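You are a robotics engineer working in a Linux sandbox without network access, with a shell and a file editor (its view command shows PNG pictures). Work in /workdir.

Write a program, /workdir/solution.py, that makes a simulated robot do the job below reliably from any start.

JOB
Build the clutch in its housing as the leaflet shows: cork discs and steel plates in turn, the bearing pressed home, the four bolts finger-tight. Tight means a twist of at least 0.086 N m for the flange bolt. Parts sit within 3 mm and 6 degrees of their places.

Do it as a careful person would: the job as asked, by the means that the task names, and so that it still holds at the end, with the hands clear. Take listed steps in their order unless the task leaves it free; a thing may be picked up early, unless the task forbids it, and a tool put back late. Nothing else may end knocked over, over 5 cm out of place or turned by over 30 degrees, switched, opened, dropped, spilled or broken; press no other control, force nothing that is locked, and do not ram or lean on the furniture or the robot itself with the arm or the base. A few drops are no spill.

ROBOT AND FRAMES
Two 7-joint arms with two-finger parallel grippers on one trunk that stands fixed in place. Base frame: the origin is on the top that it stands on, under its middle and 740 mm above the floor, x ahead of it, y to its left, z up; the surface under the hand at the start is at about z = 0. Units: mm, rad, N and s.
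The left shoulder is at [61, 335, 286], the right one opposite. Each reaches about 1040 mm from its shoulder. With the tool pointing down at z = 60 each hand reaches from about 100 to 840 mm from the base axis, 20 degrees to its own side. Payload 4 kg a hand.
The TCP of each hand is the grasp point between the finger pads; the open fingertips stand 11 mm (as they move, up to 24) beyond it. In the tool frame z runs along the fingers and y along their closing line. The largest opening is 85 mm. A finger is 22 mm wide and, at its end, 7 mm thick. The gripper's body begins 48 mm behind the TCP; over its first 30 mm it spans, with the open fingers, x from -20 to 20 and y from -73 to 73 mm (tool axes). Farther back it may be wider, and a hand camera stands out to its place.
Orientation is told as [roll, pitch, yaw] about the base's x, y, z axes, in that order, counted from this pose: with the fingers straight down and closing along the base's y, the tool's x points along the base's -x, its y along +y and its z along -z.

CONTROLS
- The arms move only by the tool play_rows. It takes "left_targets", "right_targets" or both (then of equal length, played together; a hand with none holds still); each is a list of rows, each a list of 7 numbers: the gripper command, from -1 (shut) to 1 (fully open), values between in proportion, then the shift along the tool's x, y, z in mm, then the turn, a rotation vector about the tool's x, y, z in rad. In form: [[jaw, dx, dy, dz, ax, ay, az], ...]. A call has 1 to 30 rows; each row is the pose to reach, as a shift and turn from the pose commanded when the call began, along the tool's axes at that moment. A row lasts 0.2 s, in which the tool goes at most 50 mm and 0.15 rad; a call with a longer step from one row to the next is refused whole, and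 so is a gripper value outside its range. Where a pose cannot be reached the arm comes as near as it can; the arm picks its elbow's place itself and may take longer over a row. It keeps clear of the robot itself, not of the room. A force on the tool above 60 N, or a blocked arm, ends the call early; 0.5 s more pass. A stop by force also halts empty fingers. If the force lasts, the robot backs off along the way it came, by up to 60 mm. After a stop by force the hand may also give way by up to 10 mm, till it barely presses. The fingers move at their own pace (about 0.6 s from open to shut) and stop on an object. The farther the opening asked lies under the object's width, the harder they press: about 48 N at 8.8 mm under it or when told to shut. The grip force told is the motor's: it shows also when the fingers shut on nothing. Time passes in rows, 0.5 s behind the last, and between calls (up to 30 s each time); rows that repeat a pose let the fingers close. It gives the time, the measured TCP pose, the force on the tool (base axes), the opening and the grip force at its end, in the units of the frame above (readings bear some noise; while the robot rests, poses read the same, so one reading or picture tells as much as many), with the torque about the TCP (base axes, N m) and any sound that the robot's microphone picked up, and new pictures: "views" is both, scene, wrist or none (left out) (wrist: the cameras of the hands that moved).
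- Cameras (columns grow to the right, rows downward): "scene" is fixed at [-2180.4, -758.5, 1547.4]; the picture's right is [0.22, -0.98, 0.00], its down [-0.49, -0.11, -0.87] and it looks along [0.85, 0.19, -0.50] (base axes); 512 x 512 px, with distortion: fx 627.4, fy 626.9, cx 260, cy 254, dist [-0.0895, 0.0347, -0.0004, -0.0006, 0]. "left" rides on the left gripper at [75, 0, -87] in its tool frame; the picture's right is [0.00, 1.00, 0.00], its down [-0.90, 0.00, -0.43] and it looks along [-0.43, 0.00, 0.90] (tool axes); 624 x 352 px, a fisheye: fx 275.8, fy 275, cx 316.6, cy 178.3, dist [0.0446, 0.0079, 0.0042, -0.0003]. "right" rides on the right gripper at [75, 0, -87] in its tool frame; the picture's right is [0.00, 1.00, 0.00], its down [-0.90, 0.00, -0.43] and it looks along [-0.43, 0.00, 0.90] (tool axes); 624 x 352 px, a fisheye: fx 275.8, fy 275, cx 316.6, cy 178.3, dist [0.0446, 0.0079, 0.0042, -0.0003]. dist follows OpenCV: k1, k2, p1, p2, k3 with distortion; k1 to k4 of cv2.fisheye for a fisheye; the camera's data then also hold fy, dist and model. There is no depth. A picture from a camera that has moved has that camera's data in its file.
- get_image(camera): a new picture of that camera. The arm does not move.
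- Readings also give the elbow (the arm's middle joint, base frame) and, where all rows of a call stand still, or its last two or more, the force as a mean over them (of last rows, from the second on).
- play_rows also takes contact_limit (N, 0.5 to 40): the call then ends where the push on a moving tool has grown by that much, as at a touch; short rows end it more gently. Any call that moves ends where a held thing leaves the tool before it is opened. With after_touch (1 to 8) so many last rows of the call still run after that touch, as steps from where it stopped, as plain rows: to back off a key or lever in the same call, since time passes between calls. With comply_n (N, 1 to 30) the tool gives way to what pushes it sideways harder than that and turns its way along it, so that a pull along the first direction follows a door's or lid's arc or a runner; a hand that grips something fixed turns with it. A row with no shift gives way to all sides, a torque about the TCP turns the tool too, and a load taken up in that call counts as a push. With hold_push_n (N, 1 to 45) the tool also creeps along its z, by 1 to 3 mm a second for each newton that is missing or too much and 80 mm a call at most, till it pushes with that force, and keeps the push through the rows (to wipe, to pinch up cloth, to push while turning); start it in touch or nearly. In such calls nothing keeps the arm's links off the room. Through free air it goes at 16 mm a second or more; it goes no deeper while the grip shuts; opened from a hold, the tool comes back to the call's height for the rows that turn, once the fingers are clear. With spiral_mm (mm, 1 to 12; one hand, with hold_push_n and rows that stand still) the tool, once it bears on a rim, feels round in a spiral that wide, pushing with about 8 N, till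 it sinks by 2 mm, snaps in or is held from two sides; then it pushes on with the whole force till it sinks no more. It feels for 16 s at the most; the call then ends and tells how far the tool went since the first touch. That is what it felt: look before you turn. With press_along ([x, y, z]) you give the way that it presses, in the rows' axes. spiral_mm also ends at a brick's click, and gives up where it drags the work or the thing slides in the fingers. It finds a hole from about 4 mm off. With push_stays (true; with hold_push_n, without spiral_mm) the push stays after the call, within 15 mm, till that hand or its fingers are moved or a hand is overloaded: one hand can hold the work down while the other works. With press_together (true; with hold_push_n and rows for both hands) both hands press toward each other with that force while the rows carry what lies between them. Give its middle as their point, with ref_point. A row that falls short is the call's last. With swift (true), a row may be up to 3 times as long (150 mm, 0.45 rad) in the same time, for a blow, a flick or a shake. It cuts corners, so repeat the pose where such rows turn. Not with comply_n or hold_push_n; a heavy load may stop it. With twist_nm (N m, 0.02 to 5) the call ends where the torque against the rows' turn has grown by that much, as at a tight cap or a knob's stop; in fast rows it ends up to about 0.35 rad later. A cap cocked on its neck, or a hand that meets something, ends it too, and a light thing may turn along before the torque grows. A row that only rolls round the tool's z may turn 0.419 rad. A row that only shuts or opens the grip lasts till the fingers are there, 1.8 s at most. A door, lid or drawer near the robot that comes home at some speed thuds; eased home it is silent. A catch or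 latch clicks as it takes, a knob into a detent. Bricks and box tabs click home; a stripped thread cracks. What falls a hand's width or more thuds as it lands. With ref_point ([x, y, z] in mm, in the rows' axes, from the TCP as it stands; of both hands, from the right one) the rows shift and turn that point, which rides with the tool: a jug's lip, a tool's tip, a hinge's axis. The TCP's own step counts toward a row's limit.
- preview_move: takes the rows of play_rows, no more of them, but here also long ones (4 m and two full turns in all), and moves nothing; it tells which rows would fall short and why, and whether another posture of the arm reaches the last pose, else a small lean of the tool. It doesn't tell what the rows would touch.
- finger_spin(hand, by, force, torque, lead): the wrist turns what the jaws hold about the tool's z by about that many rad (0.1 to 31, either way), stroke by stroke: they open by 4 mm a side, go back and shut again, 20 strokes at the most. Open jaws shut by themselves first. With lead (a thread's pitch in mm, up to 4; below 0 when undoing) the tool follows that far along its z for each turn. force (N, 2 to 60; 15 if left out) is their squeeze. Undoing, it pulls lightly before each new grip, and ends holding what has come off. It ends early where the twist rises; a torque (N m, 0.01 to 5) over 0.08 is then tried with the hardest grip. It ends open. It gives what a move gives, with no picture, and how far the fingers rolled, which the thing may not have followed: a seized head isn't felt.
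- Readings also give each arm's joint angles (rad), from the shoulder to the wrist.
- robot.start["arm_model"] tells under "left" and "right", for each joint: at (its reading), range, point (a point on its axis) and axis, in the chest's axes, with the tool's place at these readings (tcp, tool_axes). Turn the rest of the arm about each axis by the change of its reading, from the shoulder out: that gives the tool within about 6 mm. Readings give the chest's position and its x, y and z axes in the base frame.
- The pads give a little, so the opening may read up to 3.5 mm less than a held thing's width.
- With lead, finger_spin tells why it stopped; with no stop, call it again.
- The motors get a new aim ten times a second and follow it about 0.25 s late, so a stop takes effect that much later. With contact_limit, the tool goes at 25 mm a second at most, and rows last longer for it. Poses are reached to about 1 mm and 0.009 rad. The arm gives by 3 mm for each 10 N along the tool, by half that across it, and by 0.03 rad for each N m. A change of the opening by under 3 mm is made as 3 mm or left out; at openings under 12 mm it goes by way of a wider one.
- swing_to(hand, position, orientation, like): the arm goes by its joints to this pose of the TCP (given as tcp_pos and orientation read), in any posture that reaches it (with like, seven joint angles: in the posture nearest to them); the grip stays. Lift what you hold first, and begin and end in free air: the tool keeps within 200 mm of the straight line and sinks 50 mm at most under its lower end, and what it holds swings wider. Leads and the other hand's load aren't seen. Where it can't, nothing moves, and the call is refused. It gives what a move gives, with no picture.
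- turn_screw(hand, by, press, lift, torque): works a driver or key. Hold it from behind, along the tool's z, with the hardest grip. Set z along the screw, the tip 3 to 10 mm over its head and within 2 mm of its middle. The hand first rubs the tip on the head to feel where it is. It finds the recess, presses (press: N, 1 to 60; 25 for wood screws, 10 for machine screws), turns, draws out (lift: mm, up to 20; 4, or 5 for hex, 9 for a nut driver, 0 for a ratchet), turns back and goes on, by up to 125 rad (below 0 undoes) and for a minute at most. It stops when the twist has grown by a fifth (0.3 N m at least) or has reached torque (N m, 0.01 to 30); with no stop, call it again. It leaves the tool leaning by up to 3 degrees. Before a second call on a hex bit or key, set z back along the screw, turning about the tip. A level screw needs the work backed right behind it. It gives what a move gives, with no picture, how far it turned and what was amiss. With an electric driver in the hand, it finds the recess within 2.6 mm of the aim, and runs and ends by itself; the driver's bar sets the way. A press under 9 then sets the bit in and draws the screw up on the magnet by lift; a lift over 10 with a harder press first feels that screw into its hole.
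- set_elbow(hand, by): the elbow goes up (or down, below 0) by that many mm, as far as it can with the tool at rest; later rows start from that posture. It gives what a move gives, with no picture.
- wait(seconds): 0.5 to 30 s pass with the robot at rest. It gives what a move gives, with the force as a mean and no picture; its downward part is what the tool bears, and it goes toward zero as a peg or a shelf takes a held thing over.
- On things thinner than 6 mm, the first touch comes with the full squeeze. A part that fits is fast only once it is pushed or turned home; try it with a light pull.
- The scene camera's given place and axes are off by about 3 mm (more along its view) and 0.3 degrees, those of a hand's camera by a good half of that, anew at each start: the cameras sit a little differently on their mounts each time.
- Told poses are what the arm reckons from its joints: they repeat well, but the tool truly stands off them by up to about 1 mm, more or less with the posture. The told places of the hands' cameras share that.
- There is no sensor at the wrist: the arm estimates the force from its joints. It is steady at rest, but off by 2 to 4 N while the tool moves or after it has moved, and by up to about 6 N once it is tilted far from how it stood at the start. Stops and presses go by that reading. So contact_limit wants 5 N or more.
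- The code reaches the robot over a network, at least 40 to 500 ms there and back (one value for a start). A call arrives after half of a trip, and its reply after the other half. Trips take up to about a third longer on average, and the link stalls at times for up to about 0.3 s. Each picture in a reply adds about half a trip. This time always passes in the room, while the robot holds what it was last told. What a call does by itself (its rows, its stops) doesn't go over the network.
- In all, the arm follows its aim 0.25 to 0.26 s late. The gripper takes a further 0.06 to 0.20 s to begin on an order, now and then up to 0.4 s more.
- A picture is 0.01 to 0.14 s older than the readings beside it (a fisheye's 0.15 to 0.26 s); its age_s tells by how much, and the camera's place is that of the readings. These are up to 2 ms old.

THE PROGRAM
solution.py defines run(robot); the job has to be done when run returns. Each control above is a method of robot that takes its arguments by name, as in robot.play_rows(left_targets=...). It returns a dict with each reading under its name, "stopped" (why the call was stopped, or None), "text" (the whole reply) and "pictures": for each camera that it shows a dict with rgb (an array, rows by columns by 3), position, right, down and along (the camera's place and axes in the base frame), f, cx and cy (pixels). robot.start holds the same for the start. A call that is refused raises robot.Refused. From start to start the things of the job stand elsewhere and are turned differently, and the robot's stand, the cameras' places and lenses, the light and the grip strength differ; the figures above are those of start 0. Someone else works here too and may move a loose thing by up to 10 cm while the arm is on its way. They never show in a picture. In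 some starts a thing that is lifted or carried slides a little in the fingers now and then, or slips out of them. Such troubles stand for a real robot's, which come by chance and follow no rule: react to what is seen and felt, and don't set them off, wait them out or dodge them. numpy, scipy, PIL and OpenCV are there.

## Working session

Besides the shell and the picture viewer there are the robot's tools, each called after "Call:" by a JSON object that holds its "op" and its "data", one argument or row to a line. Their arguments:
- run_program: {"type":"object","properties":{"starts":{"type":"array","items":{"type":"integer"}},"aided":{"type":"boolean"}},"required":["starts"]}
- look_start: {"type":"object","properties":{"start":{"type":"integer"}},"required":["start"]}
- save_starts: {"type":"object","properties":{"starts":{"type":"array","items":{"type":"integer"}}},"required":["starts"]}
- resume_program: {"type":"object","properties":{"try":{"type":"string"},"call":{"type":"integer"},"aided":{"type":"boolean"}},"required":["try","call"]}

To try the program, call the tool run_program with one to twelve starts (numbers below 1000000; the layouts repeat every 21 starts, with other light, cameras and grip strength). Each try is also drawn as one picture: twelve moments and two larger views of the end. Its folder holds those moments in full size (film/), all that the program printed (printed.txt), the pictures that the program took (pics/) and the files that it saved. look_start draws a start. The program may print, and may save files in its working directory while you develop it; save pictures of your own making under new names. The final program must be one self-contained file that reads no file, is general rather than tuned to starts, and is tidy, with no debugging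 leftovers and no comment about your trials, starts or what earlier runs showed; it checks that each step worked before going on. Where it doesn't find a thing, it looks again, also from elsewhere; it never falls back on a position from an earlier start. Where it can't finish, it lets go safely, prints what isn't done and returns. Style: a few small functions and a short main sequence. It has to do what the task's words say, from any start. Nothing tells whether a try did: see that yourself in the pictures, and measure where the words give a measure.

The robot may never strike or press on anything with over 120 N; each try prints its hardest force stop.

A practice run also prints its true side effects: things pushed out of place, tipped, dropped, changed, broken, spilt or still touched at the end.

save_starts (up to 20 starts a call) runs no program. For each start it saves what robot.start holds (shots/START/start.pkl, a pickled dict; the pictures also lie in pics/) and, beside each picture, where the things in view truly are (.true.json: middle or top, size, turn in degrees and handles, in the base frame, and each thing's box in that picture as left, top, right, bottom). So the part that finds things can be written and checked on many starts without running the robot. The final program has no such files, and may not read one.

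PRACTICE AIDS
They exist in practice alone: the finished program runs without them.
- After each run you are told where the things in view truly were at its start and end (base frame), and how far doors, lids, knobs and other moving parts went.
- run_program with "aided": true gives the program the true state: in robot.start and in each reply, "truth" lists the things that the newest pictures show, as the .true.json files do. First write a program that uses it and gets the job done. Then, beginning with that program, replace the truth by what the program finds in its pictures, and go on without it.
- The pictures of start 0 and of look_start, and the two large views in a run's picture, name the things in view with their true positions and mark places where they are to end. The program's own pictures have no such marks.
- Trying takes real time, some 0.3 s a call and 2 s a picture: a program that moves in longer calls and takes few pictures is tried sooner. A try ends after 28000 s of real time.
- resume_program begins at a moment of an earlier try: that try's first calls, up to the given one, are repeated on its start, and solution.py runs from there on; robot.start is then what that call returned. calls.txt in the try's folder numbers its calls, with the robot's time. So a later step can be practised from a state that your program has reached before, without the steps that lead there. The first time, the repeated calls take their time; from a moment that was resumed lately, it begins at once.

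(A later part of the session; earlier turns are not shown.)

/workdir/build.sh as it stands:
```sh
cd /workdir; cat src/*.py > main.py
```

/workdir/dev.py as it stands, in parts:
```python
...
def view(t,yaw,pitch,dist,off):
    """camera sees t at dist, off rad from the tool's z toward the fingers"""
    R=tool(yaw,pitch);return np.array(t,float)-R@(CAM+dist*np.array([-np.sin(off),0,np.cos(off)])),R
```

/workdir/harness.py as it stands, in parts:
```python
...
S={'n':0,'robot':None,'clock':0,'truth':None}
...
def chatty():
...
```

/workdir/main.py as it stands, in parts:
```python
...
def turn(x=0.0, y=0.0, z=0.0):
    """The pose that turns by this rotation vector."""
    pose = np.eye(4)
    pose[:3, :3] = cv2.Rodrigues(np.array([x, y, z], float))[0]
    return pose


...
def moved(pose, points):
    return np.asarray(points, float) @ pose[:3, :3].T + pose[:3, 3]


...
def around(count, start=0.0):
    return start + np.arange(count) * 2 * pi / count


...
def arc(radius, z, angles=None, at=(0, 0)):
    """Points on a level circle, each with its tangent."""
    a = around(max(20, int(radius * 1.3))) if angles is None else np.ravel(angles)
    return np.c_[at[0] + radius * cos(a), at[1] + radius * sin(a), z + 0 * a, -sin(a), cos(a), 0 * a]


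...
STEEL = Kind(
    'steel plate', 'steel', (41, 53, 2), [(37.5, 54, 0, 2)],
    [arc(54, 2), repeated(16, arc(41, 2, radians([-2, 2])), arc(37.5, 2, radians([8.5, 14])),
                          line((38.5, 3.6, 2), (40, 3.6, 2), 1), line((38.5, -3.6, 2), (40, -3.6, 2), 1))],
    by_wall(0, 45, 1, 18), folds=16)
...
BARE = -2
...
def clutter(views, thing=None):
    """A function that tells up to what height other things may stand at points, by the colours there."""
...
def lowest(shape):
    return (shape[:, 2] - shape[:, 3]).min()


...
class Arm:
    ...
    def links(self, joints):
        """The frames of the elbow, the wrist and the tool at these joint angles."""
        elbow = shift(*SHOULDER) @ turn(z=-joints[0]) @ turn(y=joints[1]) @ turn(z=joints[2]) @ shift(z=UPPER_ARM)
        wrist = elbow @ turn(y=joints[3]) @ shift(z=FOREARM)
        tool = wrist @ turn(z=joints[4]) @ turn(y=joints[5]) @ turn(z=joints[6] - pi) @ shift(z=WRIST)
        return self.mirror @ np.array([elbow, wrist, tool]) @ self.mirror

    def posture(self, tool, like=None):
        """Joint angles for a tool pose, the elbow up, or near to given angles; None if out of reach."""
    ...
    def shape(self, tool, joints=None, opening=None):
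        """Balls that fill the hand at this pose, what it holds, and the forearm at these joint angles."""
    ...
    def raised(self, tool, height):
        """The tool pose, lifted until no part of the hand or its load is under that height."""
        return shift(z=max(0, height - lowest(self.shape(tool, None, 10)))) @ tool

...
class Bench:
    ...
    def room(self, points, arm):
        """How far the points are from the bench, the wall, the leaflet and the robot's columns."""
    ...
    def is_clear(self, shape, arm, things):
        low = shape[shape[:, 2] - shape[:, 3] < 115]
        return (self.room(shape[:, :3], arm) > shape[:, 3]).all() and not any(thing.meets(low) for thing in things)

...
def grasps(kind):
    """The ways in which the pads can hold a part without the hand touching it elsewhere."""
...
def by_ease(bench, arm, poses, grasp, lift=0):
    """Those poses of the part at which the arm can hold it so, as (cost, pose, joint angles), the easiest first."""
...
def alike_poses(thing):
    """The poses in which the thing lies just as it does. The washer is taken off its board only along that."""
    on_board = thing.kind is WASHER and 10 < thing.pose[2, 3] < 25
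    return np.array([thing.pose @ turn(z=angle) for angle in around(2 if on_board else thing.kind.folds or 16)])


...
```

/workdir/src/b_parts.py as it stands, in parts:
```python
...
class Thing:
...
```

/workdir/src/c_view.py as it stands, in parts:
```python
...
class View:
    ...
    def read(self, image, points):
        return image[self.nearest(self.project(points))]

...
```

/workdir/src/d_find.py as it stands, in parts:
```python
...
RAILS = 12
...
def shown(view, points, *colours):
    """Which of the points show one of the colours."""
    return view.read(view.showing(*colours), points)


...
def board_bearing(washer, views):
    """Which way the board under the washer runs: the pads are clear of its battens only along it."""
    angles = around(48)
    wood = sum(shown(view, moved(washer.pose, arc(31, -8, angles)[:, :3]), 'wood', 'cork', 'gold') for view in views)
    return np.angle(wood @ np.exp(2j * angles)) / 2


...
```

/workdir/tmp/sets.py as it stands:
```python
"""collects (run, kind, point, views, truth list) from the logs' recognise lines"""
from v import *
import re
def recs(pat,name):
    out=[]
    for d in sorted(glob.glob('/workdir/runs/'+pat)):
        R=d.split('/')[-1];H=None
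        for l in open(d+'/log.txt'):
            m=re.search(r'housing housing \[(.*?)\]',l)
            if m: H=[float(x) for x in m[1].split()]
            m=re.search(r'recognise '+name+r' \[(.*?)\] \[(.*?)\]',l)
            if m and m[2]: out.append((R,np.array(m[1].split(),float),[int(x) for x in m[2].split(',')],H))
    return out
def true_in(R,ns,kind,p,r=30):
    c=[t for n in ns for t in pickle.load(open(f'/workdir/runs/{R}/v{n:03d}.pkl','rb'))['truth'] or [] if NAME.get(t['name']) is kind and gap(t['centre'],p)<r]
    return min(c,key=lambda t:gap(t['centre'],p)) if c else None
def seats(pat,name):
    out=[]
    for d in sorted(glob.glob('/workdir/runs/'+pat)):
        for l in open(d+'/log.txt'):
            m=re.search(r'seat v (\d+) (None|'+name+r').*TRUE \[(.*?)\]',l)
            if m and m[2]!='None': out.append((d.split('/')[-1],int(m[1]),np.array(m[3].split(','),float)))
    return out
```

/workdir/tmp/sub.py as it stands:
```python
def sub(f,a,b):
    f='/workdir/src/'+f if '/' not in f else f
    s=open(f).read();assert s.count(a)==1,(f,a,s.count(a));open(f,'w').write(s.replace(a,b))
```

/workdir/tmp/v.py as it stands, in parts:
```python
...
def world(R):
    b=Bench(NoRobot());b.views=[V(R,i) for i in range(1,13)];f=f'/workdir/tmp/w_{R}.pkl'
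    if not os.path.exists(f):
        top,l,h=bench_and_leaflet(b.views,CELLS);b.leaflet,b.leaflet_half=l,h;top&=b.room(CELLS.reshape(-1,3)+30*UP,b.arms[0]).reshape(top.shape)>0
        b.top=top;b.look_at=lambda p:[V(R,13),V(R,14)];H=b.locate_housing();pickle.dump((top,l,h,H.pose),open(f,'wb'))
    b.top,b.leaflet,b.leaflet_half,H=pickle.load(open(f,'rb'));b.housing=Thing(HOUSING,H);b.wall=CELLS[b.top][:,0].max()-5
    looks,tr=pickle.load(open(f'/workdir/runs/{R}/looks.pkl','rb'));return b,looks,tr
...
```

View /workdir/tmp/o.png

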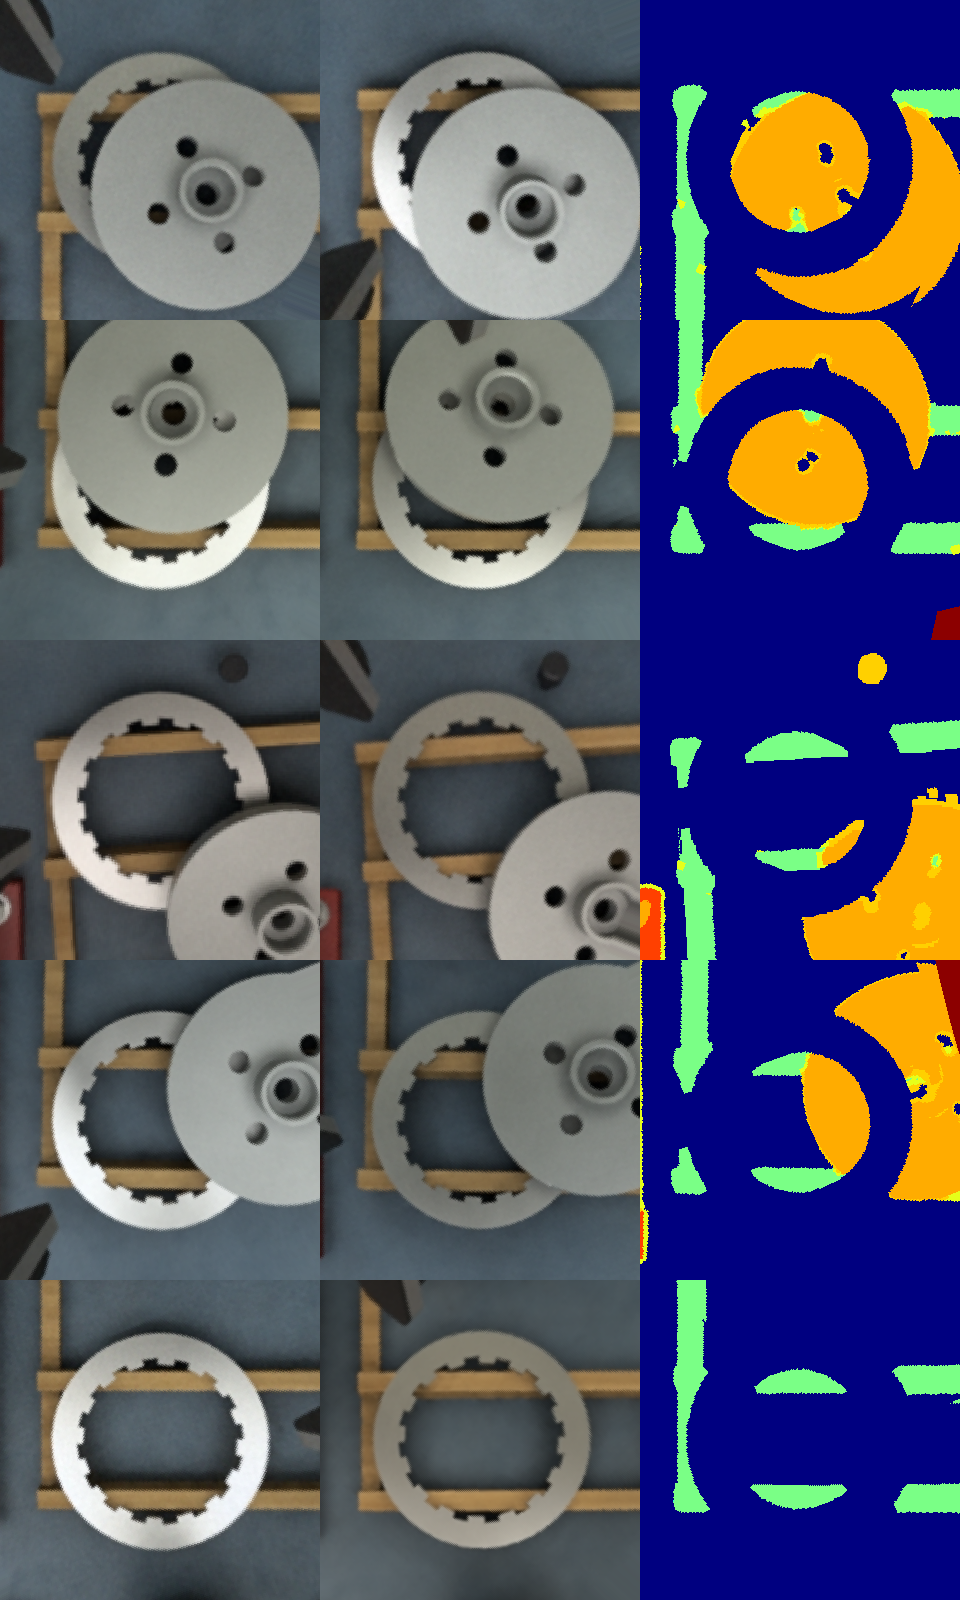

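```bash
cd /workdir/tmp; cat > t1.py <<'E'
from dbg import *
from collections import Counter
ev=pickle.load(open('ev.pkl','rb'))
R,p='017_start18',(197,-315)
b,looks,tr=world(R)
print(b.housing.middle,b.leaflet[:3,3],b.leaflet_half,b.wall)
for name,r,ns,m,T,pp in ev:
    if r==R and name=='steel plate' and m is not None and gap(m[0][:3,3],p)<10:
        t=Thing(STEEL,m[0]);vs=[V(R,n) for n in ns]
        heights=clutter(vs,t);turns=alike_poses(t);others=b.things;arm=b.arms[0]
        for g in grasps(STEEL):
          for cost,pose,j in by_ease(b,arm,turns,g):
            tool=pose@g.tool;o=g.width+7;shape=np.vstack([arm.shape(tool,j,o),arm.shape(tool,None,g.width)]);low=shape[shape[:,2]<28]
            if b.is_clear(shape,arm,others) and (heights(low[:,:3])<low[:,2]-low[:,3]-.3).all():
                out=[]
                for h in (130,210,310):
                    ab=arm.raised(tool,h+3);jj=arm.posture(ab,j)
                    if jj is None: out.append('noik');continue
                    L=[]
                    for q in np.linspace(arm.middle,jj,14)[1:-1]:
                        s=arm.shape(arm.links(q)[2],q);L.append((lowest(s),(b.room(s[:,:3],arm)-s[:,3]).min()))
                    out.append(np.min(L,0).round())
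                print(tool[:3,3].round(),tool[:3,0].round(1),j.round(1),out)
E
python3 t1.py
```

```text
[ 226.34 -149.95   34.23] [ 524. -140.    0.] 210.0 731.0
[ 207. -359.   29.] [-0.9 -0.1  0.3] [ 1.2  1.3  0.   0.4 -0.3  1.5  1.8] ['noik', 'noik', 'noik']
[ 208. -359.   30.] [-0.9 -0.1  0.3] [ 1.2  1.3  0.   0.4 -0.3  1.5  1.8] ['noik', 'noik', 'noik']
[ 208. -359.   32.] [-0.9 -0.1  0.3] [ 1.2  1.3  0.   0.4 -0.3  1.5  1.8] ['noik', 'noik', 'noik']
[ 206. -359.   31.] [-1.  -0.1  0.2] [ 1.3  1.3  0.   0.5 -0.2  1.4  1.8] ['noik', 'noik', 'noik']
[ 206. -359.   32.] [-1.  -0.1  0.2] [ 1.3  1.3  0.   0.5 -0.2  1.4  1.8] ['noik', 'noik', 'noik']
[ 207. -359.   34.] [-1.  -0.1  0.2] [ 1.3  1.3  0.   0.5 -0.2  1.4  1.8] ['noik', 'noik', 'noik']
[ 202. -360.   33.] [1.  0.1 0. ] [ 1.4  1.2  0.   0.6  0.   1.3 -1.5] ['noik', 'noik', 'noik']
[ 202. -360.   35.] [1.  0.1 0. ] [ 1.4  1.2  0.   0.6  0.   1.3 -1.5] ['noik', 'noik', 'noik']
[ 202. -360.   37.] [1.  0.1 0. ] [ 1.4  1.2  0.   0.6  0.   1.3 -1.5] ['noik', 'noik', 'noik']
[ 204. -360.   32.] [ 1.   0.1 -0.1] [ 1.3  1.3  0.   0.5 -0.1  1.4 -1.4] ['noik', 'noik', 'noik']
[ 204. -360.   34.] [ 1.   0.1 -0.1] [ 1.3  1.3  0.   0.5 -0.1  1.4 -1.4] ['noik', 'noik', 'noik']
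[ 205. -360.   36.] [ 1.   0.1 -0.1] [ 1.3  1.3  0.   0.5 -0.1  1.4 -1.4] ['noik', 'noik', 'noik']
[ 206. -359.   31.] [ 1.   0.1 -0.2] [ 1.3  1.3  0.   0.5 -0.2  1.4 -1.4] ['noik', 'noik', 'noik']
[ 206. -359.   32.] [ 1.   0.1 -0.2] [ 1.3  1.3  0.   0.5 -0.2  1.4 -1.4] ['noik', 'noik', 'noik']
[ 207. -359.   34.] [ 1.   0.1 -0.2] [ 1.3  1.3  0.   0.5 -0.2  1.4 -1.4] ['noik', 'noik', 'noik']
[ 207. -359.   29.] [ 0.9  0.1 -0.3] [ 1.2  1.3  0.   0.4 -0.3  1.5 -1.3] ['noik', 'noik', 'noik']
[ 208. -359.   30.] [ 0.9  0.1 -0.3] [ 1.2  1.3  0.   0.4 -0.3  1.5 -1.3] ['noik', 'noik', 'noik']
[ 208. -359.   32.] [ 0.9  0.1 -0.3] [ 1.2  1.3  0.   0.4 -0.3  1.5 -1.3] ['noik', 'noik', 'noik']
```

```bash
cd /workdir/tmp; cat > e.py <<'E'
from sub import sub
sub('d_find','RAILS = 12\n','RAILS, CROSSBARS = 12, 6   # how high the racks stand\n')
sub('d_find','''thing.pose @ turn(z=board_bearing(thing, views) - pi / 2)''','''thing.pose @ turn(z=wood_bearing(thing, views, -8) - pi / 2)''')
sub('d_find','''def board_bearing(washer, views):
    """Which way the board under the washer runs: the pads are clear of its battens only along it."""
    angles = around(48)
    wood = sum(shown(view, moved(washer.pose, arc(31, -8, angles)[:, :3]), 'wood', 'cork', 'gold') for view in views)
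''','''def wood_bearing(thing, views, z):
    """On which two sides of its middle wood lies under the thing: along the washer's board, across a ring's rails."""
    angles = around(48)
    wood = sum(shown(view, moved(thing.pose, arc(31, z, angles)[:, :3]), 'wood', 'cork', 'gold') for view in views)
''')
sub('d_find','''def clutter(views, thing=None):''','''def clutter(views, thing):''')
sub('d_find','''for point in thing.body if thing else ():''','''for point in thing.body:''')
sub('d_find','''    return lambda points: np.min([view.read(image, points) for view, image in zip(views, images)] or [BARE], 0)
''','''    on_rack = views and thing.kind is STEEL and abs(thing.pose[2, 3] - RAILS) < 2
    rack = inv(thing.pose @ turn(z=wood_bearing(thing, views, 0) if on_rack else 0))

    def heights_at(points):
        heights = np.min([view.read(image, points) for view, image in zip(views, images)] or [BARE], 0)
        return np.where(on_rack and (heights == RAILS) & (abs(moved(rack, points)[..., 0]) < 22), CROSSBARS, heights)

    return heights_at
''')
E
cat sub.py; python3 e.py; cd ..; sh build.sh; cd tmp; sed -i 's/on_rack = views and/on_rack = bool(views) and/' ../src/d_find.py; cd ..; sh build.sh; cd tmp; timeout 500 python3 pl.py 'steel plate'
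```

```text
def sub(f,a,b):
    f='/workdir/src/'+f if '/' not in f else f
    s=open(f).read();assert s.count(a)==1,(f,a,s.count(a));open(f,'w').write(s.replace(a,b))
{'thrust washer': 240, 'clutch centre': 110, 'cork disc': 126, 'steel plate': 42, 'spring plate': 32, 'bearing': 240, 'lifter pin': 480, 'spring': 480, 'flange bolt': 998}
== steel plate 36 none 5
   0 [ 205. -411.   13.] l0 r w18 o30 tilt18u>tilt18u z76.1 c4.5 1.4s
   20 [ 396. -366.   13.] l0 NONE STUCK 16.1s
   7 [ 244. -465.   13.] l0 NONE STUCK 7.8s
   11 [ 400. -253.   13.] l0 NONE STUCK 24.3s
   16 [ 266. -266.   13.] l0 NONE STUCK 22.5s
   18 [ 197. -315.   14.] l0 NONE STUCK 13.0sTraceback (most recent call last):
  File "/workdir/tmp/e.py", line 2, in <module>
    sub('d_find','RAILS = 12\n','RAILS, CROSSBARS = 12, 6   # how high the racks stand\n')
    ~~~^^^^^^^^^^^^^^^^^^^^^^^^^^^^^^^^^^^^^^^^^^^^^^^^^^^^^^^^^^^^^^^^^^^^^^^^^^^^^^^^^^^
  File "/workdir/tmp/sub.py", line 3, in sub
    s=open(f).read();assert s.count(a)==1,(f,a,s.count(a));open(f,'w').write(s.replace(a,b))
      ~~~~^^^
FileNotFoundError: [Errno 2] No such file or directory: '/workdir/src/d_find'
```

```bash
cd /workdir/tmp; cat > sub.py <<'E'
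def sub(f,a,b):
    f='/workdir/src/'+f.removesuffix('.py')+'.py' if '/' not in f else f
    s=open(f).read();assert s.count(a)==1,(f,a,s.count(a));open(f,'w').write(s.replace(a,b))
E
sed -i 's/on_rack = views and/on_rack = bool(views) and/' e.py; python3 e.py; cd ..; sh build.sh; cd tmp;  timeout 500 python3 pl.py 'steel plate'
```

```text
{'thrust washer': 240, 'clutch centre': 110, 'cork disc': 126, 'steel plate': 42, 'spring plate': 32, 'bearing': 240, 'lifter pin': 480, 'spring': 480, 'flange bolt': 998}
== steel plate 36 none 2
   0 [ 205. -411.   13.] l0 r w18 o30 tilt18u>tilt18u z76.1 c4.5 1.8s
   20 [ 396. -366.   13.] l0 NONE STUCK 16.3s
   7 [ 244. -465.   13.] l0 NONE STUCK 8.2s
```

```bash
cd /workdir; cat > solution.py <<'E'
import sys,os;sys.path.insert(0,'/workdir')
from harness import *
chatty();S['cap']=4800
@guarded
def run(robot): M.run(robot)
E
cd tmp; cat smoke_extra.py; timeout 500 python3 smoke.py | tail
```

```text
The clutch is built.
```

Call:
{"op": "run_program", "data": {
  "starts": [210,211,212,213,214,215,216,217,218,219,220,221],
  "aided": true
}}

```text
start 210: the program ran to its end; ended at 2631 s after 1513 calls; force stops 0; side effects: none; picture: runs/025_start210/film.png
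truly, at the start (base frame, mm): thrust washer middle [368.0, 175.0, 18.0], turned -90.0 degrees; clutch centre middle [370.0, -248.0, 27.0], turned -97.0 degrees; cork disc middle [196.0, -85.0, 14.0], turned -78.0 degrees; plain steel plate middle [205.0, -411.0, 13.0], turned -82.0 degrees; cork disc middle [196.0, 65.0, 14.0], turned -60.0 degrees; plain steel plate middle [207.0, -561.0, 13.0], turned -68.0 degrees; cork disc middle [346.0, -85.0, 14.0], turned -42.0 degrees; plain steel plate middle [355.0, -409.0, 13.0], turned -54.0 degrees; cork disc middle [346.0, 65.0, 14.0], turned -24.0 degrees; spring plate middle [93.0, -513.0, 9.0], turned -134.0 degrees; lifter pin middle [198.0, -561.0, 7.0], turned 105.0 degrees; green spring middle [287.0, 243.0, 12.0], turned 49.0 degrees; green spring middle [245.0, 239.0, 12.0], turned 136.0 degrees; release bearing middle [433.0, -705.0, 5.0], turned -156.0 degrees; flange bolt middle [302.0, -730.0, 10.0], turned 151.0 degrees; flange bolt middle [245.0, -725.0, 10.0], turned 29.0 degrees
truly, at the end (base frame, mm): clutch centre middle [226.0, -250.0, 65.0], turned -180.0 degrees; cork disc middle [226.0, -250.0, 49.0], turned -90.0 degrees; cork disc middle [226.0, -250.0, 54.0], turned -45.0 degrees; cork disc middle [226.0, -250.0, 59.0], turned 45.0 degrees; cork disc middle [226.0, -250.0, 44.0], turned -1.0 degrees; spring plate middle [226.0, -250.0, 70.0], turned 90.0 degrees; lifter pin middle [226.0, -250.0, 81.0], turned -102.0 degrees; green spring middle [209.0, -267.0, 81.0], turned 90.0 degrees; green spring middle [363.0, -505.0, 12.0], turned 134.0 degrees; green spring middle [243.0, -233.0, 81.0], turned -78.0 degrees; green spring middle [297.0, -116.0, 8.0], turned 61.0 degrees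; release bearing middle [226.0, -250.0, 76.0], turned 74.0 degrees; flange bolt middle [302.0, -730.0, 10.0], turned 151.0 degrees; flange bolt middle [245.0, -725.0, 10.0], turned 29.0 degrees; flange bolt middle [581.0, -528.0, 10.0], turned 113.0 degrees; plate rest middle [282.0, -478.0, 6.0], turned -90.0 degrees
Not done: spring, spring, spring, flange bolt, flange bolt, flange bolt, flange bolt.

start 211: the program ran to its end; ended at 2611 s after 1375 calls; force stops 0; side effects: none; picture: runs/025_start211/film.png
truly, at the start (base frame, mm): thrust washer middle [418.0, 425.0, 18.0], turned -90.0 degrees; clutch centre middle [435.0, -23.0, 27.0], turned -90.0 degrees; cork disc middle [246.0, 165.0, 14.0], turned -78.0 degrees; plain steel plate middle [244.0, -168.0, 13.0], turned -83.0 degrees; cork disc middle [246.0, 315.0, 14.0], turned -60.0 degrees; plain steel plate middle [243.0, -318.0, 13.0], turned -69.0 degrees; cork disc middle [396.0, 165.0, 14.0], turned -42.0 degrees; plain steel plate middle [394.0, -169.0, 13.0], turned -55.0 degrees; cork disc middle [396.0, 315.0, 14.0], turned -24.0 degrees; spring plate middle [137.0, -152.0, 9.0], turned 92.0 degrees; lifter pin middle [252.0, -182.0, 7.0], turned 44.0 degrees; green spring middle [212.0, 513.0, 12.0], turned 142.0 degrees; green spring middle [501.0, 287.0, 12.0], turned 88.0 degrees; green spring middle [585.0, 388.0, 12.0], turned -111.0 degrees; green spring middle [351.0, 496.0, 12.0], turned -172.0 degrees; release bearing middle [540.0, -216.0, 5.0], turned 41.0 degrees
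truly, at the end (base frame, mm): clutch centre middle [258.0, -9.0, 94.0], turned 93.0 degrees; cork disc middle [257.0, -9.0, 88.0], turned 4.0 degrees; cork disc middle [256.0, -9.0, 83.0], turned 50.0 degrees; cork disc middle [255.0, -10.0, 78.0], turned 139.0 degrees; cork disc middle [255.0, -10.0, 73.0], turned 4.0 degrees; spring plate middle [259.0, -8.0, 98.0], turned 93.0 degrees; lifter pin middle [260.0, -8.0, 109.0], turned 37.0 degrees; green spring middle [278.0, -24.0, 107.0], turned 147.0 degrees; green spring middle [242.0, 9.0, 110.0], turned -52.0 degrees; green spring middle [244.0, -27.0, 112.0], turned -61.0 degrees; release bearing middle [260.0, -8.0, 104.0], turned -76.0 degrees; flange bolt middle [245.0, -26.0, 122.0], turned 67.0 degrees; flange bolt middle [166.0, -483.0, 10.0], turned 5.0 degrees; flange bolt middle [277.0, 11.0, 115.0], turned 36.0 degrees; disc rest middle [321.0, 238.0, 6.0], turned -90.0 degrees; plate rest middle [320.0, -246.0, 6.0], turned -90.0 degrees
Not done: flange bolt, flange bolt.

start 212: the program ran to its end; ended at 2779 s after 1530 calls; force stops 0; side effects: none; picture: runs/025_start212/film.png
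truly, at the start (base frame, mm): thrust washer middle [411.0, 132.0, 18.0], turned -93.0 degrees; clutch centre middle [413.0, -302.0, 27.0], turned -90.0 degrees; cork disc middle [246.0, -135.0, 14.0], turned -78.0 degrees; plain steel plate middle [248.0, -460.0, 13.0], turned -80.0 degrees; cork disc middle [246.0, 15.0, 14.0], turned -60.0 degrees; plain steel plate middle [254.0, -610.0, 13.0], turned -66.0 degrees; cork disc middle [396.0, -135.0, 14.0], turned -42.0 degrees; plain steel plate middle [397.0, -454.0, 13.0], turned -52.0 degrees; cork disc middle [396.0, 15.0, 14.0], turned -24.0 degrees; spring plate middle [167.0, -494.0, 17.0], turned -87.0 degrees; lifter pin middle [309.0, -637.0, 10.0], turned 27.0 degrees; green spring middle [411.0, 225.0, 12.0], turned -125.0 degrees; green spring middle [339.0, 204.0, 12.0], turned -108.0 degrees; green spring middle [581.0, -49.0, 12.0], turned -64.0 degrees; green spring middle [50.0, 201.0, 12.0], turned -53.0 degrees; release bearing middle [474.0, -625.0, 5.0], turned 64.0 degrees
truly, at the end (base frame, mm): clutch centre middle [276.0, -300.0, 65.0], turned 179.0 degrees; cork disc middle [276.0, -300.0, 59.0], turned -1.0 degrees; spring plate middle [276.0, -300.0, 70.0], turned -91.0 degrees; green spring middle [260.0, -283.0, 81.0], turned -100.0 degrees; green spring middle [341.0, 204.0, 12.0], turned -109.0 degrees; green spring middle [581.0, -49.0, 12.0], turned -64.0 degrees; green spring middle [50.0, 201.0, 12.0], turned -53.0 degrees; peg board middle [316.0, 136.0, 8.0], turned 177.0 degrees; disc rest middle [321.0, -62.0, 6.0], turned -90.0 degrees; blue ringed silver gear middle [286.0, 840.0, 6.0], turned 163.0 degrees
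Not done: spring, spring, spring, spring, flange bolt, flange bolt, flange bolt, flange bolt.

start 213: the program ran to its end; ended at 2710 s after 1392 calls; force stops 0; side effects: none; picture: runs/025_start213/film.png
truly, at the start (base frame, mm): thrust washer middle [414.0, 427.0, 18.0], turned -90.0 degrees; clutch centre middle [448.0, -17.0, 27.0], turned -90.0 degrees; cork disc middle [246.0, 165.0, 14.0], turned -78.0 degrees; plain steel plate middle [236.0, -169.0, 13.0], turned -84.0 degrees; cork disc middle [246.0, 315.0, 14.0], turned -60.0 degrees; plain steel plate middle [234.0, -319.0, 13.0], turned -70.0 degrees; cork disc middle [396.0, 165.0, 14.0], turned -42.0 degrees; plain steel plate middle [385.0, -171.0, 13.0], turned -56.0 degrees; cork disc middle [396.0, 315.0, 14.0], turned -24.0 degrees; spring plate middle [463.0, -220.0, 17.0], turned -130.0 degrees; lifter pin middle [484.0, -508.0, 9.0], turned -150.0 degrees; green spring middle [117.0, 111.0, 12.0], turned -18.0 degrees; green spring middle [581.0, 436.0, 12.0], turned -27.0 degrees; green spring middle [117.0, 457.0, 12.0], turned 115.0 degrees; green spring middle [509.0, 278.0, 12.0], turned 162.0 degrees; release bearing middle [472.0, -350.0, 5.0], turned 41.0 degrees
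truly, at the end (base frame, mm): clutch centre middle [276.0, 0.0, 65.0], turned -90.0 degrees; cork disc middle [276.0, 0.0, 59.0], turned -90.0 degrees; cork disc middle [276.0, 0.0, 54.0], turned -136.0 degrees; spring plate middle [276.0, 0.0, 70.0], turned 180.0 degrees; lifter pin middle [276.0, 0.0, 81.0], turned -150.0 degrees; green spring middle [260.0, 17.0, 81.0], turned -26.0 degrees; green spring middle [584.0, 442.0, 12.0], turned -39.0 degrees; green spring middle [258.0, -17.0, 81.0], turned -154.0 degrees; green spring middle [293.0, 18.0, 81.0], turned 142.0 degrees; release bearing middle [276.0, 0.0, 76.0], turned 111.0 degrees; flange bolt middle [329.0, -520.0, 10.0], turned -11.0 degrees; flange bolt middle [107.0, -403.0, 10.0], turned -135.0 degrees; flange bolt middle [544.0, -429.0, 10.0], turned -164.0 degrees; flange bolt middle [200.0, -531.0, 10.0], turned 10.0 degrees; peg board middle [319.0, 428.0, 8.0], turned 180.0 degrees; disc rest middle [321.0, 238.0, 6.0], turned -90.0 degrees
Not done: spring, spring, flange bolt, flange bolt, flange bolt, flange bolt.

start 214: the program ran to its end; ended at 3273 s after 1397 calls; force stops 0; side effects: none; picture: runs/025_start214/film.png
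truly, at the start (base frame, mm): thrust washer middle [418.0, 525.0, 18.0], turned -90.0 degrees; clutch centre middle [453.0, 90.0, 27.0], turned -77.0 degrees; cork disc middle [246.0, 265.0, 14.0], turned -78.0 degrees; plain steel plate middle [246.0, -65.0, 13.0], turned -83.0 degrees; cork disc middle [246.0, 415.0, 14.0], turned -60.0 degrees; plain steel plate middle [246.0, -215.0, 13.0], turned -69.0 degrees; cork disc middle [396.0, 265.0, 14.0], turned -42.0 degrees; plain steel plate middle [396.0, -65.0, 13.0], turned -55.0 degrees; cork disc middle [396.0, 415.0, 14.0], turned -24.0 degrees; spring plate middle [397.0, -87.0, 23.0], turned 100.0 degrees; lifter pin middle [291.0, -422.0, 9.0], turned 14.0 degrees; green spring middle [520.0, 584.0, 12.0], turned -69.0 degrees; green spring middle [370.0, 626.0, 12.0], turned 30.0 degrees; green spring middle [82.0, 427.0, 12.0], turned 32.0 degrees; green spring middle [127.0, 405.0, 12.0], turned 150.0 degrees; release bearing middle [496.0, -199.0, 5.0], turned 145.0 degrees
truly, at the end (base frame, mm): cork disc middle [276.0, 100.0, 59.0], turned 135.0 degrees; cork disc middle [276.0, 100.0, 54.0], turned -90.0 degrees; spring plate middle [276.0, 100.0, 69.0], turned -179.0 degrees; lifter pin middle [276.0, 100.0, 81.0], turned 59.0 degrees; green spring middle [293.0, 117.0, 80.0], turned -91.0 degrees; green spring middle [258.0, 116.0, 80.0], turned -118.0 degrees; green spring middle [260.0, 82.0, 80.0], turned -5.0 degrees; green spring middle [293.0, 83.0, 80.0], turned 119.0 degrees; release bearing middle [276.0, 100.0, 76.0], turned -173.0 degrees; flange bolt middle [293.0, 118.0, 90.0], turned 13.0 degrees; flange bolt middle [294.0, 83.0, 90.0], turned -178.0 degrees; flange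 bolt middle [259.0, 82.0, 90.0], turned -166.0 degrees; flange bolt middle [258.0, 117.0, 90.0], turned -91.0 degrees; disc rest middle [321.0, 338.0, 6.0], turned -90.0 degrees; plate rest middle [321.0, -138.0, 6.0], turned -90.0 degrees; leaflet middle [642.0, 186.0, 133.0], turned -89.0 degrees
The clutch is built.

start 215: the program ran to its end; ended at 3268 s after 1470 calls; force stops 0; side effects: none; picture: runs/025_start215/film.png
truly, at the start (base frame, mm): thrust washer middle [390.0, 541.0, 18.0], turned -96.0 degrees; clutch centre middle [468.0, 86.0, 27.0], turned 84.0 degrees; cork disc middle [246.0, 265.0, 14.0], turned -78.0 degrees; plain steel plate middle [246.0, -65.0, 13.0], turned -83.0 degrees; cork disc middle [246.0, 415.0, 14.0], turned -60.0 degrees; plain steel plate middle [246.0, -215.0, 13.0], turned -69.0 degrees; cork disc middle [396.0, 265.0, 14.0], turned -42.0 degrees; plain steel plate middle [396.0, -65.0, 13.0], turned -55.0 degrees; cork disc middle [396.0, 415.0, 14.0], turned -24.0 degrees; spring plate middle [374.0, -76.0, 23.0], turned -108.0 degrees; lifter pin middle [274.0, -101.0, 23.0], turned -53.0 degrees; green spring middle [295.0, 555.0, 20.0], turned -174.0 degrees; green spring middle [126.0, 558.0, 12.0], turned 1.0 degrees; green spring middle [535.0, 361.0, 12.0], turned -102.0 degrees; green spring middle [203.0, 656.0, 12.0], turned -152.0 degrees; release bearing middle [514.0, -264.0, 5.0], turned -163.0 degrees
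truly, at the end (base frame, mm): cork disc middle [276.0, 100.0, 44.0], turned -90.0 degrees; cork disc middle [276.0, 100.0, 49.0], turned -135.0 degrees; cork disc middle [276.0, 100.0, 59.0], turned -135.0 degrees; spring plate middle [276.0, 100.0, 69.0], turned 179.0 degrees; lifter pin middle [276.0, 99.0, 81.0], turned -164.0 degrees; green spring middle [259.0, 83.0, 80.0], turned 108.0 degrees; green spring middle [259.0, 117.0, 80.0], turned -90.0 degrees; green spring middle [293.0, 83.0, 80.0], turned -152.0 degrees; green spring middle [293.0, 117.0, 80.0], turned 84.0 degrees; release bearing middle [276.0, 100.0, 76.0], turned -53.0 degrees; flange bolt middle [294.0, 117.0, 90.0], turned 126.0 degrees; flange bolt middle [258.0, 83.0, 90.0], turned -159.0 degrees; flange bolt middle [293.0, 82.0, 90.0], turned 153.0 degrees; flange bolt middle [259.0, 118.0, 90.0], turned -23.0 degrees; plate rest middle [321.0, -138.0, 6.0], turned -90.0 degrees; disc rest middle [321.0, 338.0, 6.0], turned -90.0 degrees
The clutch is built.

start 216: the program ran to its end; ended at 3227 s after 1445 calls; force stops 0; side effects: none; picture: runs/025_start216/film.png
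truly, at the start (base frame, mm): thrust washer middle [418.0, 325.0, 18.0], turned -90.0 degrees; clutch centre middle [424.0, -112.0, 27.0], turned -81.0 degrees; cork disc middle [246.0, 65.0, 14.0], turned -78.0 degrees; plain steel plate middle [245.0, -266.0, 13.0], turned -86.0 degrees; cork disc middle [246.0, 215.0, 14.0], turned -60.0 degrees; plain steel plate middle [238.0, -416.0, 13.0], turned -72.0 degrees; cork disc middle [396.0, 65.0, 14.0], turned -42.0 degrees; plain steel plate middle [395.0, -274.0, 13.0], turned -58.0 degrees; cork disc middle [396.0, 215.0, 14.0], turned -24.0 degrees; spring plate middle [336.0, -392.0, 22.0], turned 112.0 degrees; lifter pin middle [252.0, -329.0, 9.0], turned -150.0 degrees; green spring middle [148.0, 390.0, 12.0], turned 50.0 degrees; green spring middle [409.0, 401.0, 12.0], turned -80.0 degrees; green spring middle [87.0, 250.0, 12.0], turned 156.0 degrees; green spring middle [611.0, 152.0, 12.0], turned -125.0 degrees; release bearing middle [513.0, -555.0, 5.0], turned 115.0 degrees
truly, at the end (base frame, mm): clutch centre middle [276.0, -100.0, 65.0], turned -92.0 degrees; cork disc middle [276.0, -100.0, 59.0], turned -90.0 degrees; cork disc middle [276.0, -100.0, 54.0], turned -90.0 degrees; cork disc middle [276.0, -100.0, 49.0], turned -45.0 degrees; spring plate middle [276.0, -100.0, 69.0], turned 179.0 degrees; lifter pin middle [276.0, -100.0, 81.0], turned 100.0 degrees; green spring middle [260.0, -83.0, 80.0], turned 59.0 degrees; green spring middle [293.0, -84.0, 80.0], turned 11.0 degrees; green spring middle [259.0, -117.0, 80.0], turned -101.0 degrees; green spring middle [293.0, -117.0, 80.0], turned 76.0 degrees; release bearing middle [276.0, -100.0, 76.0], turned 128.0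 degrees; flange bolt middle [294.0, -83.0, 90.0], turned -82.0 degrees; flange bolt middle [258.0, -117.0, 90.0], turned 176.0 degrees; flange bolt middle [293.0, -118.0, 90.0], turned 165.0 degrees; flange bolt middle [259.0, -82.0, 90.0], turned -128.0 degrees; plate rest middle [317.0, -340.0, 6.0], turned -93.0 degrees
The clutch is built.

start 217: the program ran to its end; ended at 3564 s after 1581 calls; force stops 0; side effects: none; picture: runs/025_start217/film.png
truly, at the start (base frame, mm): thrust washer middle [418.0, 125.0, 18.0], turned -90.0 degrees; clutch centre middle [440.0, -311.0, 27.0], turned -90.0 degrees; cork disc middle [246.0, -135.0, 14.0], turned -78.0 degrees; plain steel plate middle [246.0, -465.0, 13.0], turned -83.0 degrees; cork disc middle [246.0, 15.0, 14.0], turned -60.0 degrees; plain steel plate middle [246.0, -615.0, 13.0], turned -69.0 degrees; cork disc middle [396.0, -135.0, 14.0], turned -42.0 degrees; plain steel plate middle [396.0, -465.0, 13.0], turned -55.0 degrees; cork disc middle [396.0, 15.0, 14.0], turned -24.0 degrees; spring plate middle [280.0, -472.0, 23.0], turned -143.0 degrees; lifter pin middle [391.0, -374.0, 9.0], turned -107.0 degrees; green spring middle [161.0, 218.0, 12.0], turned -55.0 degrees; green spring middle [506.0, 131.0, 12.0], turned -113.0 degrees; green spring middle [88.0, -47.0, 12.0], turned 37.0 degrees; green spring middle [548.0, 32.0, 12.0], turned 149.0 degrees; release bearing middle [73.0, -687.0, 5.0], turned -55.0 degrees
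truly, at the end (base frame, mm): clutch centre middle [276.0, -300.0, 65.0], turned -91.0 degrees; cork disc middle [276.0, -300.0, 54.0], turned 180.0 degrees; cork disc middle [276.0, -300.0, 49.0], turned -45.0 degrees; cork disc middle [276.0, -300.0, 59.0], turned 135.0 degrees; spring plate middle [276.0, -300.0, 69.0], turned -92.0 degrees; lifter pin middle [276.0, -300.0, 81.0], turned -81.0 degrees; green spring middle [293.0, -317.0, 80.0], turned 178.0 degrees; green spring middle [258.0, -316.0, 80.0], turned -100.0 degrees; green spring middle [293.0, -283.0, 80.0], turned 113.0 degrees; green spring middle [260.0, -282.0, 80.0], turned 147.0 degrees; release bearing middle [276.0, -300.0, 76.0], turned -19.0 degrees; flange bolt middle [259.0, -282.0, 90.0], turned -45.0 degrees; flange bolt middle [294.0, -283.0, 90.0], turned -36.0 degrees; flange bolt middle [258.0, -317.0, 90.0], turned 160.0 degrees; flange bolt middle [293.0, -318.0, 90.0], turned -176.0 degrees; plate rest middle [324.0, -542.0, 6.0], turned -92.0 degrees
The clutch is built.

start 218: the program ran to its end; ended at 3234 s after 1423 calls; force stops 0; side effects: none; picture: runs/025_start218/film.png
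truly, at the start (base frame, mm): thrust washer middle [399.0, 230.0, 18.0], turned -92.0 degrees; clutch centre middle [422.0, -208.0, 27.0], turned -76.0 degrees; cork disc middle [246.0, -35.0, 14.0], turned -78.0 degrees; plain steel plate middle [250.0, -365.0, 13.0], turned -86.0 degrees; cork disc middle [246.0, 115.0, 14.0], turned -60.0 degrees; plain steel plate middle [241.0, -515.0, 13.0], turned -72.0 degrees; cork disc middle [396.0, -35.0, 14.0], turned -42.0 degrees; plain steel plate middle [399.0, -373.0, 13.0], turned -58.0 degrees; cork disc middle [396.0, 115.0, 14.0], turned -24.0 degrees; spring plate middle [435.0, -485.0, 20.0], turned -101.0 degrees; lifter pin middle [518.0, -326.0, 9.0], turned 66.0 degrees; green spring middle [316.0, 364.0, 12.0], turned 125.0 degrees; green spring middle [339.0, 322.0, 12.0], turned -43.0 degrees; green spring middle [77.0, 90.0, 12.0], turned 14.0 degrees; green spring middle [460.0, 232.0, 8.0], turned 88.0 degrees; release bearing middle [508.0, -383.0, 5.0], turned -8.0 degrees
truly, at the end (base frame, mm): clutch centre middle [276.0, -200.0, 65.0], turned -92.0 degrees; cork disc middle [276.0, -200.0, 59.0], turned 179.0 degrees; cork disc middle [276.0, -200.0, 44.0], turned -136.0 degrees; cork disc middle [276.0, -200.0, 54.0], turned -90.0 degrees; spring plate middle [276.0, -200.0, 69.0], turned -1.0 degrees; lifter pin middle [276.0, -200.0, 81.0], turned 13.0 degrees; green spring middle [259.0, -217.0, 80.0], turned 83.0 degrees; green spring middle [259.0, -183.0, 80.0], turned -27.0 degrees; green spring middle [293.0, -218.0, 80.0], turned 10.0 degrees; green spring middle [293.0, -184.0, 80.0], turned 39.0 degrees; release bearing middle [276.0, -200.0, 76.0], turned -3.0 degrees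; flange bolt middle [294.0, -183.0, 90.0], turned -65.0 degrees; flange bolt middle [293.0, -218.0, 90.0], turned 180.0 degrees; flange bolt middle [258.0, -217.0, 90.0], turned 107.0 degrees; flange bolt middle [259.0, -182.0, 90.0], turned 47.0 degrees; disc rest middle [321.0, 35.0, 6.0], turned -90.0 degrees
The clutch is built.

start 219: the program ran to its end; ended at 1259 s after 671 calls; force stops 0; side effects: none; picture: runs/025_start219/film.png
truly, at the start (base frame, mm): thrust washer middle [400.0, 149.0, 18.0], turned -87.0 degrees; clutch centre middle [427.0, -314.0, 27.0], turned -72.0 degrees; cork disc middle [246.0, -135.0, 14.0], turned -78.0 degrees; plain steel plate middle [253.0, -466.0, 13.0], turned -86.0 degrees; cork disc middle [246.0, 15.0, 14.0], turned -60.0 degrees; plain steel plate middle [245.0, -615.0, 13.0], turned -72.0 degrees; cork disc middle [396.0, -135.0, 14.0], turned -42.0 degrees; plain steel plate middle [403.0, -474.0, 13.0], turned -58.0 degrees; cork disc middle [396.0, 15.0, 14.0], turned -24.0 degrees; spring plate middle [277.0, -482.0, 23.0], turned 133.0 degrees; lifter pin middle [312.0, -753.0, 9.0], turned 81.0 degrees; green spring middle [532.0, 96.0, 12.0], turned -144.0 degrees; green spring middle [173.0, 229.0, 12.0], turned -126.0 degrees; green spring middle [535.0, 16.0, 12.0], turned -75.0 degrees; green spring middle [62.0, 93.0, 12.0], turned 10.0 degrees; release bearing middle [490.0, -588.0, 5.0], turned -70.0 degrees
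truly, at the end (base frame, mm): clutch centre middle [276.0, -300.0, 65.0], turned -89.0 degrees; cork disc middle [276.0, -300.0, 49.0], turned 90.0 degrees; plain steel plate middle [276.0, -300.0, 57.0], turned -89.0 degrees; cork disc middle [276.0, -300.0, 54.0], turned -90.0 degrees; cork disc middle [396.0, -135.0, 14.0], turned -42.0 degrees; cork disc middle [276.0, -300.0, 44.0], turned 0.0 degrees; spring plate middle [357.0, 286.0, 9.0], turned 180.0 degrees; lifter pin middle [312.0, -753.0, 9.0], turned 81.0 degrees; green spring middle [173.0, 229.0, 12.0], turned -126.0 degrees; green spring middle [535.0, 16.0, 12.0], turned -75.0 degrees; release bearing middle [490.0, -588.0, 5.0], turned -70.0 degrees; flange bolt middle [140.0, -846.0, 10.0], turned 131.0 degrees; flange bolt middle [82.0, -411.0, 10.0], turned 6.0 degrees; flange bolt middle [556.0, -693.0, 10.0], turned 133.0 degrees; flange bolt middle [388.0, -792.0, 10.0], turned -44.0 degrees; disc rest middle [321.0, -62.0, 6.0], turned -90.0 degrees
Not done: cork disc, spring plate, bearing, lifter pin, spring, spring, spring, spring, flange bolt, flange bolt, flange bolt, flange bolt.

start 220: the program ran to its end; ended at 3399 s after 1420 calls; force stops 0; side effects: none; picture: runs/025_start220/film.png
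truly, at the start (base frame, mm): thrust washer middle [504.0, 147.0, 18.0], turned -90.0 degrees; clutch centre middle [444.0, -309.0, 27.0], turned -76.0 degrees; cork disc middle [246.0, -135.0, 14.0], turned -78.0 degrees; plain steel plate middle [234.0, -463.0, 13.0], turned -87.0 degrees; cork disc middle [246.0, 15.0, 14.0], turned -60.0 degrees; plain steel plate middle [224.0, -612.0, 13.0], turned -73.0 degrees; cork disc middle [396.0, -135.0, 14.0], turned -42.0 degrees; plain steel plate middle [383.0, -473.0, 13.0], turned -59.0 degrees; cork disc middle [396.0, 15.0, 14.0], turned -24.0 degrees; spring plate middle [404.0, -613.0, 21.0], turned 99.0 degrees; lifter pin middle [295.0, -413.0, 15.0], turned 138.0 degrees; green spring middle [135.0, 79.0, 12.0], turned 64.0 degrees; green spring middle [204.0, 206.0, 12.0], turned -82.0 degrees; green spring middle [573.0, -71.0, 12.0], turned 146.0 degrees; green spring middle [61.0, 95.0, 12.0], turned 32.0 degrees; release bearing middle [484.0, -424.0, 5.0], turned -79.0 degrees
truly, at the end (base frame, mm): clutch centre middle [276.0, -300.0, 65.0], turned 179.0 degrees; cork disc middle [276.0, -300.0, 54.0], turned 0.0 degrees; cork disc middle [276.0, -300.0, 59.0], turned 135.0 degrees; cork disc middle [276.0, -300.0, 44.0], turned -45.0 degrees; spring plate middle [276.0, -300.0, 69.0], turned 179.0 degrees; lifter pin middle [276.0, -300.0, 81.0], turned -102.0 degrees; green spring middle [259.0, -317.0, 80.0], turned -3.0 degrees; green spring middle [293.0, -283.0, 80.0], turned -174.0 degrees; green spring middle [293.0, -317.0, 80.0], turned 123.0 degrees; green spring middle [259.0, -282.0, 80.0], turned -103.0 degrees; release bearing middle [276.0, -300.0, 76.0], turned -79.0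 degrees; flange bolt middle [259.0, -282.0, 90.0], turned -82.0 degrees; flange bolt middle [294.0, -283.0, 90.0], turned 103.0 degrees; flange bolt middle [258.0, -317.0, 90.0], turned -43.0 degrees; flange bolt middle [293.0, -318.0, 90.0], turned -153.0 degrees; plate rest middle [304.0, -541.0, 6.0], turned -94.0 degrees
The clutch is built.

start 221: the program ran to its end; ended at 2821 s after 1654 calls; force stops 0; side effects: none; picture: runs/025_start221/film.png
truly, at the start (base frame, mm): thrust washer middle [442.0, 341.0, 18.0], turned -91.0 degrees; clutch centre middle [434.0, -95.0, 27.0], turned -91.0 degrees; cork disc middle [246.0, 65.0, 14.0], turned -78.0 degrees; plain steel plate middle [248.0, -262.0, 13.0], turned -79.0 degrees; cork disc middle [246.0, 215.0, 14.0], turned -60.0 degrees; plain steel plate middle [259.0, -413.0, 13.0], turned -65.0 degrees; cork disc middle [396.0, 65.0, 14.0], turned -42.0 degrees; plain steel plate middle [400.0, -252.0, 13.0], turned -49.0 degrees; cork disc middle [396.0, 215.0, 14.0], turned -24.0 degrees; spring plate middle [346.0, -311.0, 20.0], turned 120.0 degrees; lifter pin middle [466.0, -289.0, 9.0], turned 66.0 degrees; green spring middle [113.0, 416.0, 12.0], turned 107.0 degrees; green spring middle [236.0, 410.0, 12.0], turned -77.0 degrees; green spring middle [-1.0, 224.0, 12.0], turned -161.0 degrees; green spring middle [503.0, 357.0, 8.0], turned -91.0 degrees; release bearing middle [356.0, -603.0, 5.0], turned -179.0 degrees
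truly, at the end (base frame, mm): clutch centre middle [276.0, -100.0, 65.0], turned -92.0 degrees; cork disc middle [276.0, -100.0, 59.0], turned -90.0 degrees; cork disc middle [276.0, -100.0, 54.0], turned -90.0 degrees; cork disc middle [276.0, -100.0, 44.0], turned -45.0 degrees; cork disc middle [276.0, -100.0, 49.0], turned -45.0 degrees; spring plate middle [276.0, -100.0, 70.0], turned 179.0 degrees; lifter pin middle [276.0, -100.0, 81.0], turned 78.0 degrees; green spring middle [258.0, -117.0, 81.0], turned 63.0 degrees; green spring middle [294.0, -84.0, 81.0], turned -152.0 degrees; green spring middle [292.0, -118.0, 81.0], turned 38.0 degrees; green spring middle [259.0, -82.0, 81.0], turned 76.0 degrees; release bearing middle [276.0, -100.0, 76.0], turned -135.0 degrees; flange bolt middle [164.0, -573.0, 10.0], turned 45.0 degrees; flange bolt middle [566.0, -374.0, 10.0], turned -150.0 degrees; flange bolt middle [492.0, -474.0, 10.0], turned -46.0 degrees; flange bolt middle [135.0, -471.0, 10.0], turned -101.0 degrees
Not done: spring, flange bolt, flange bolt, flange bolt, flange bolt.
```

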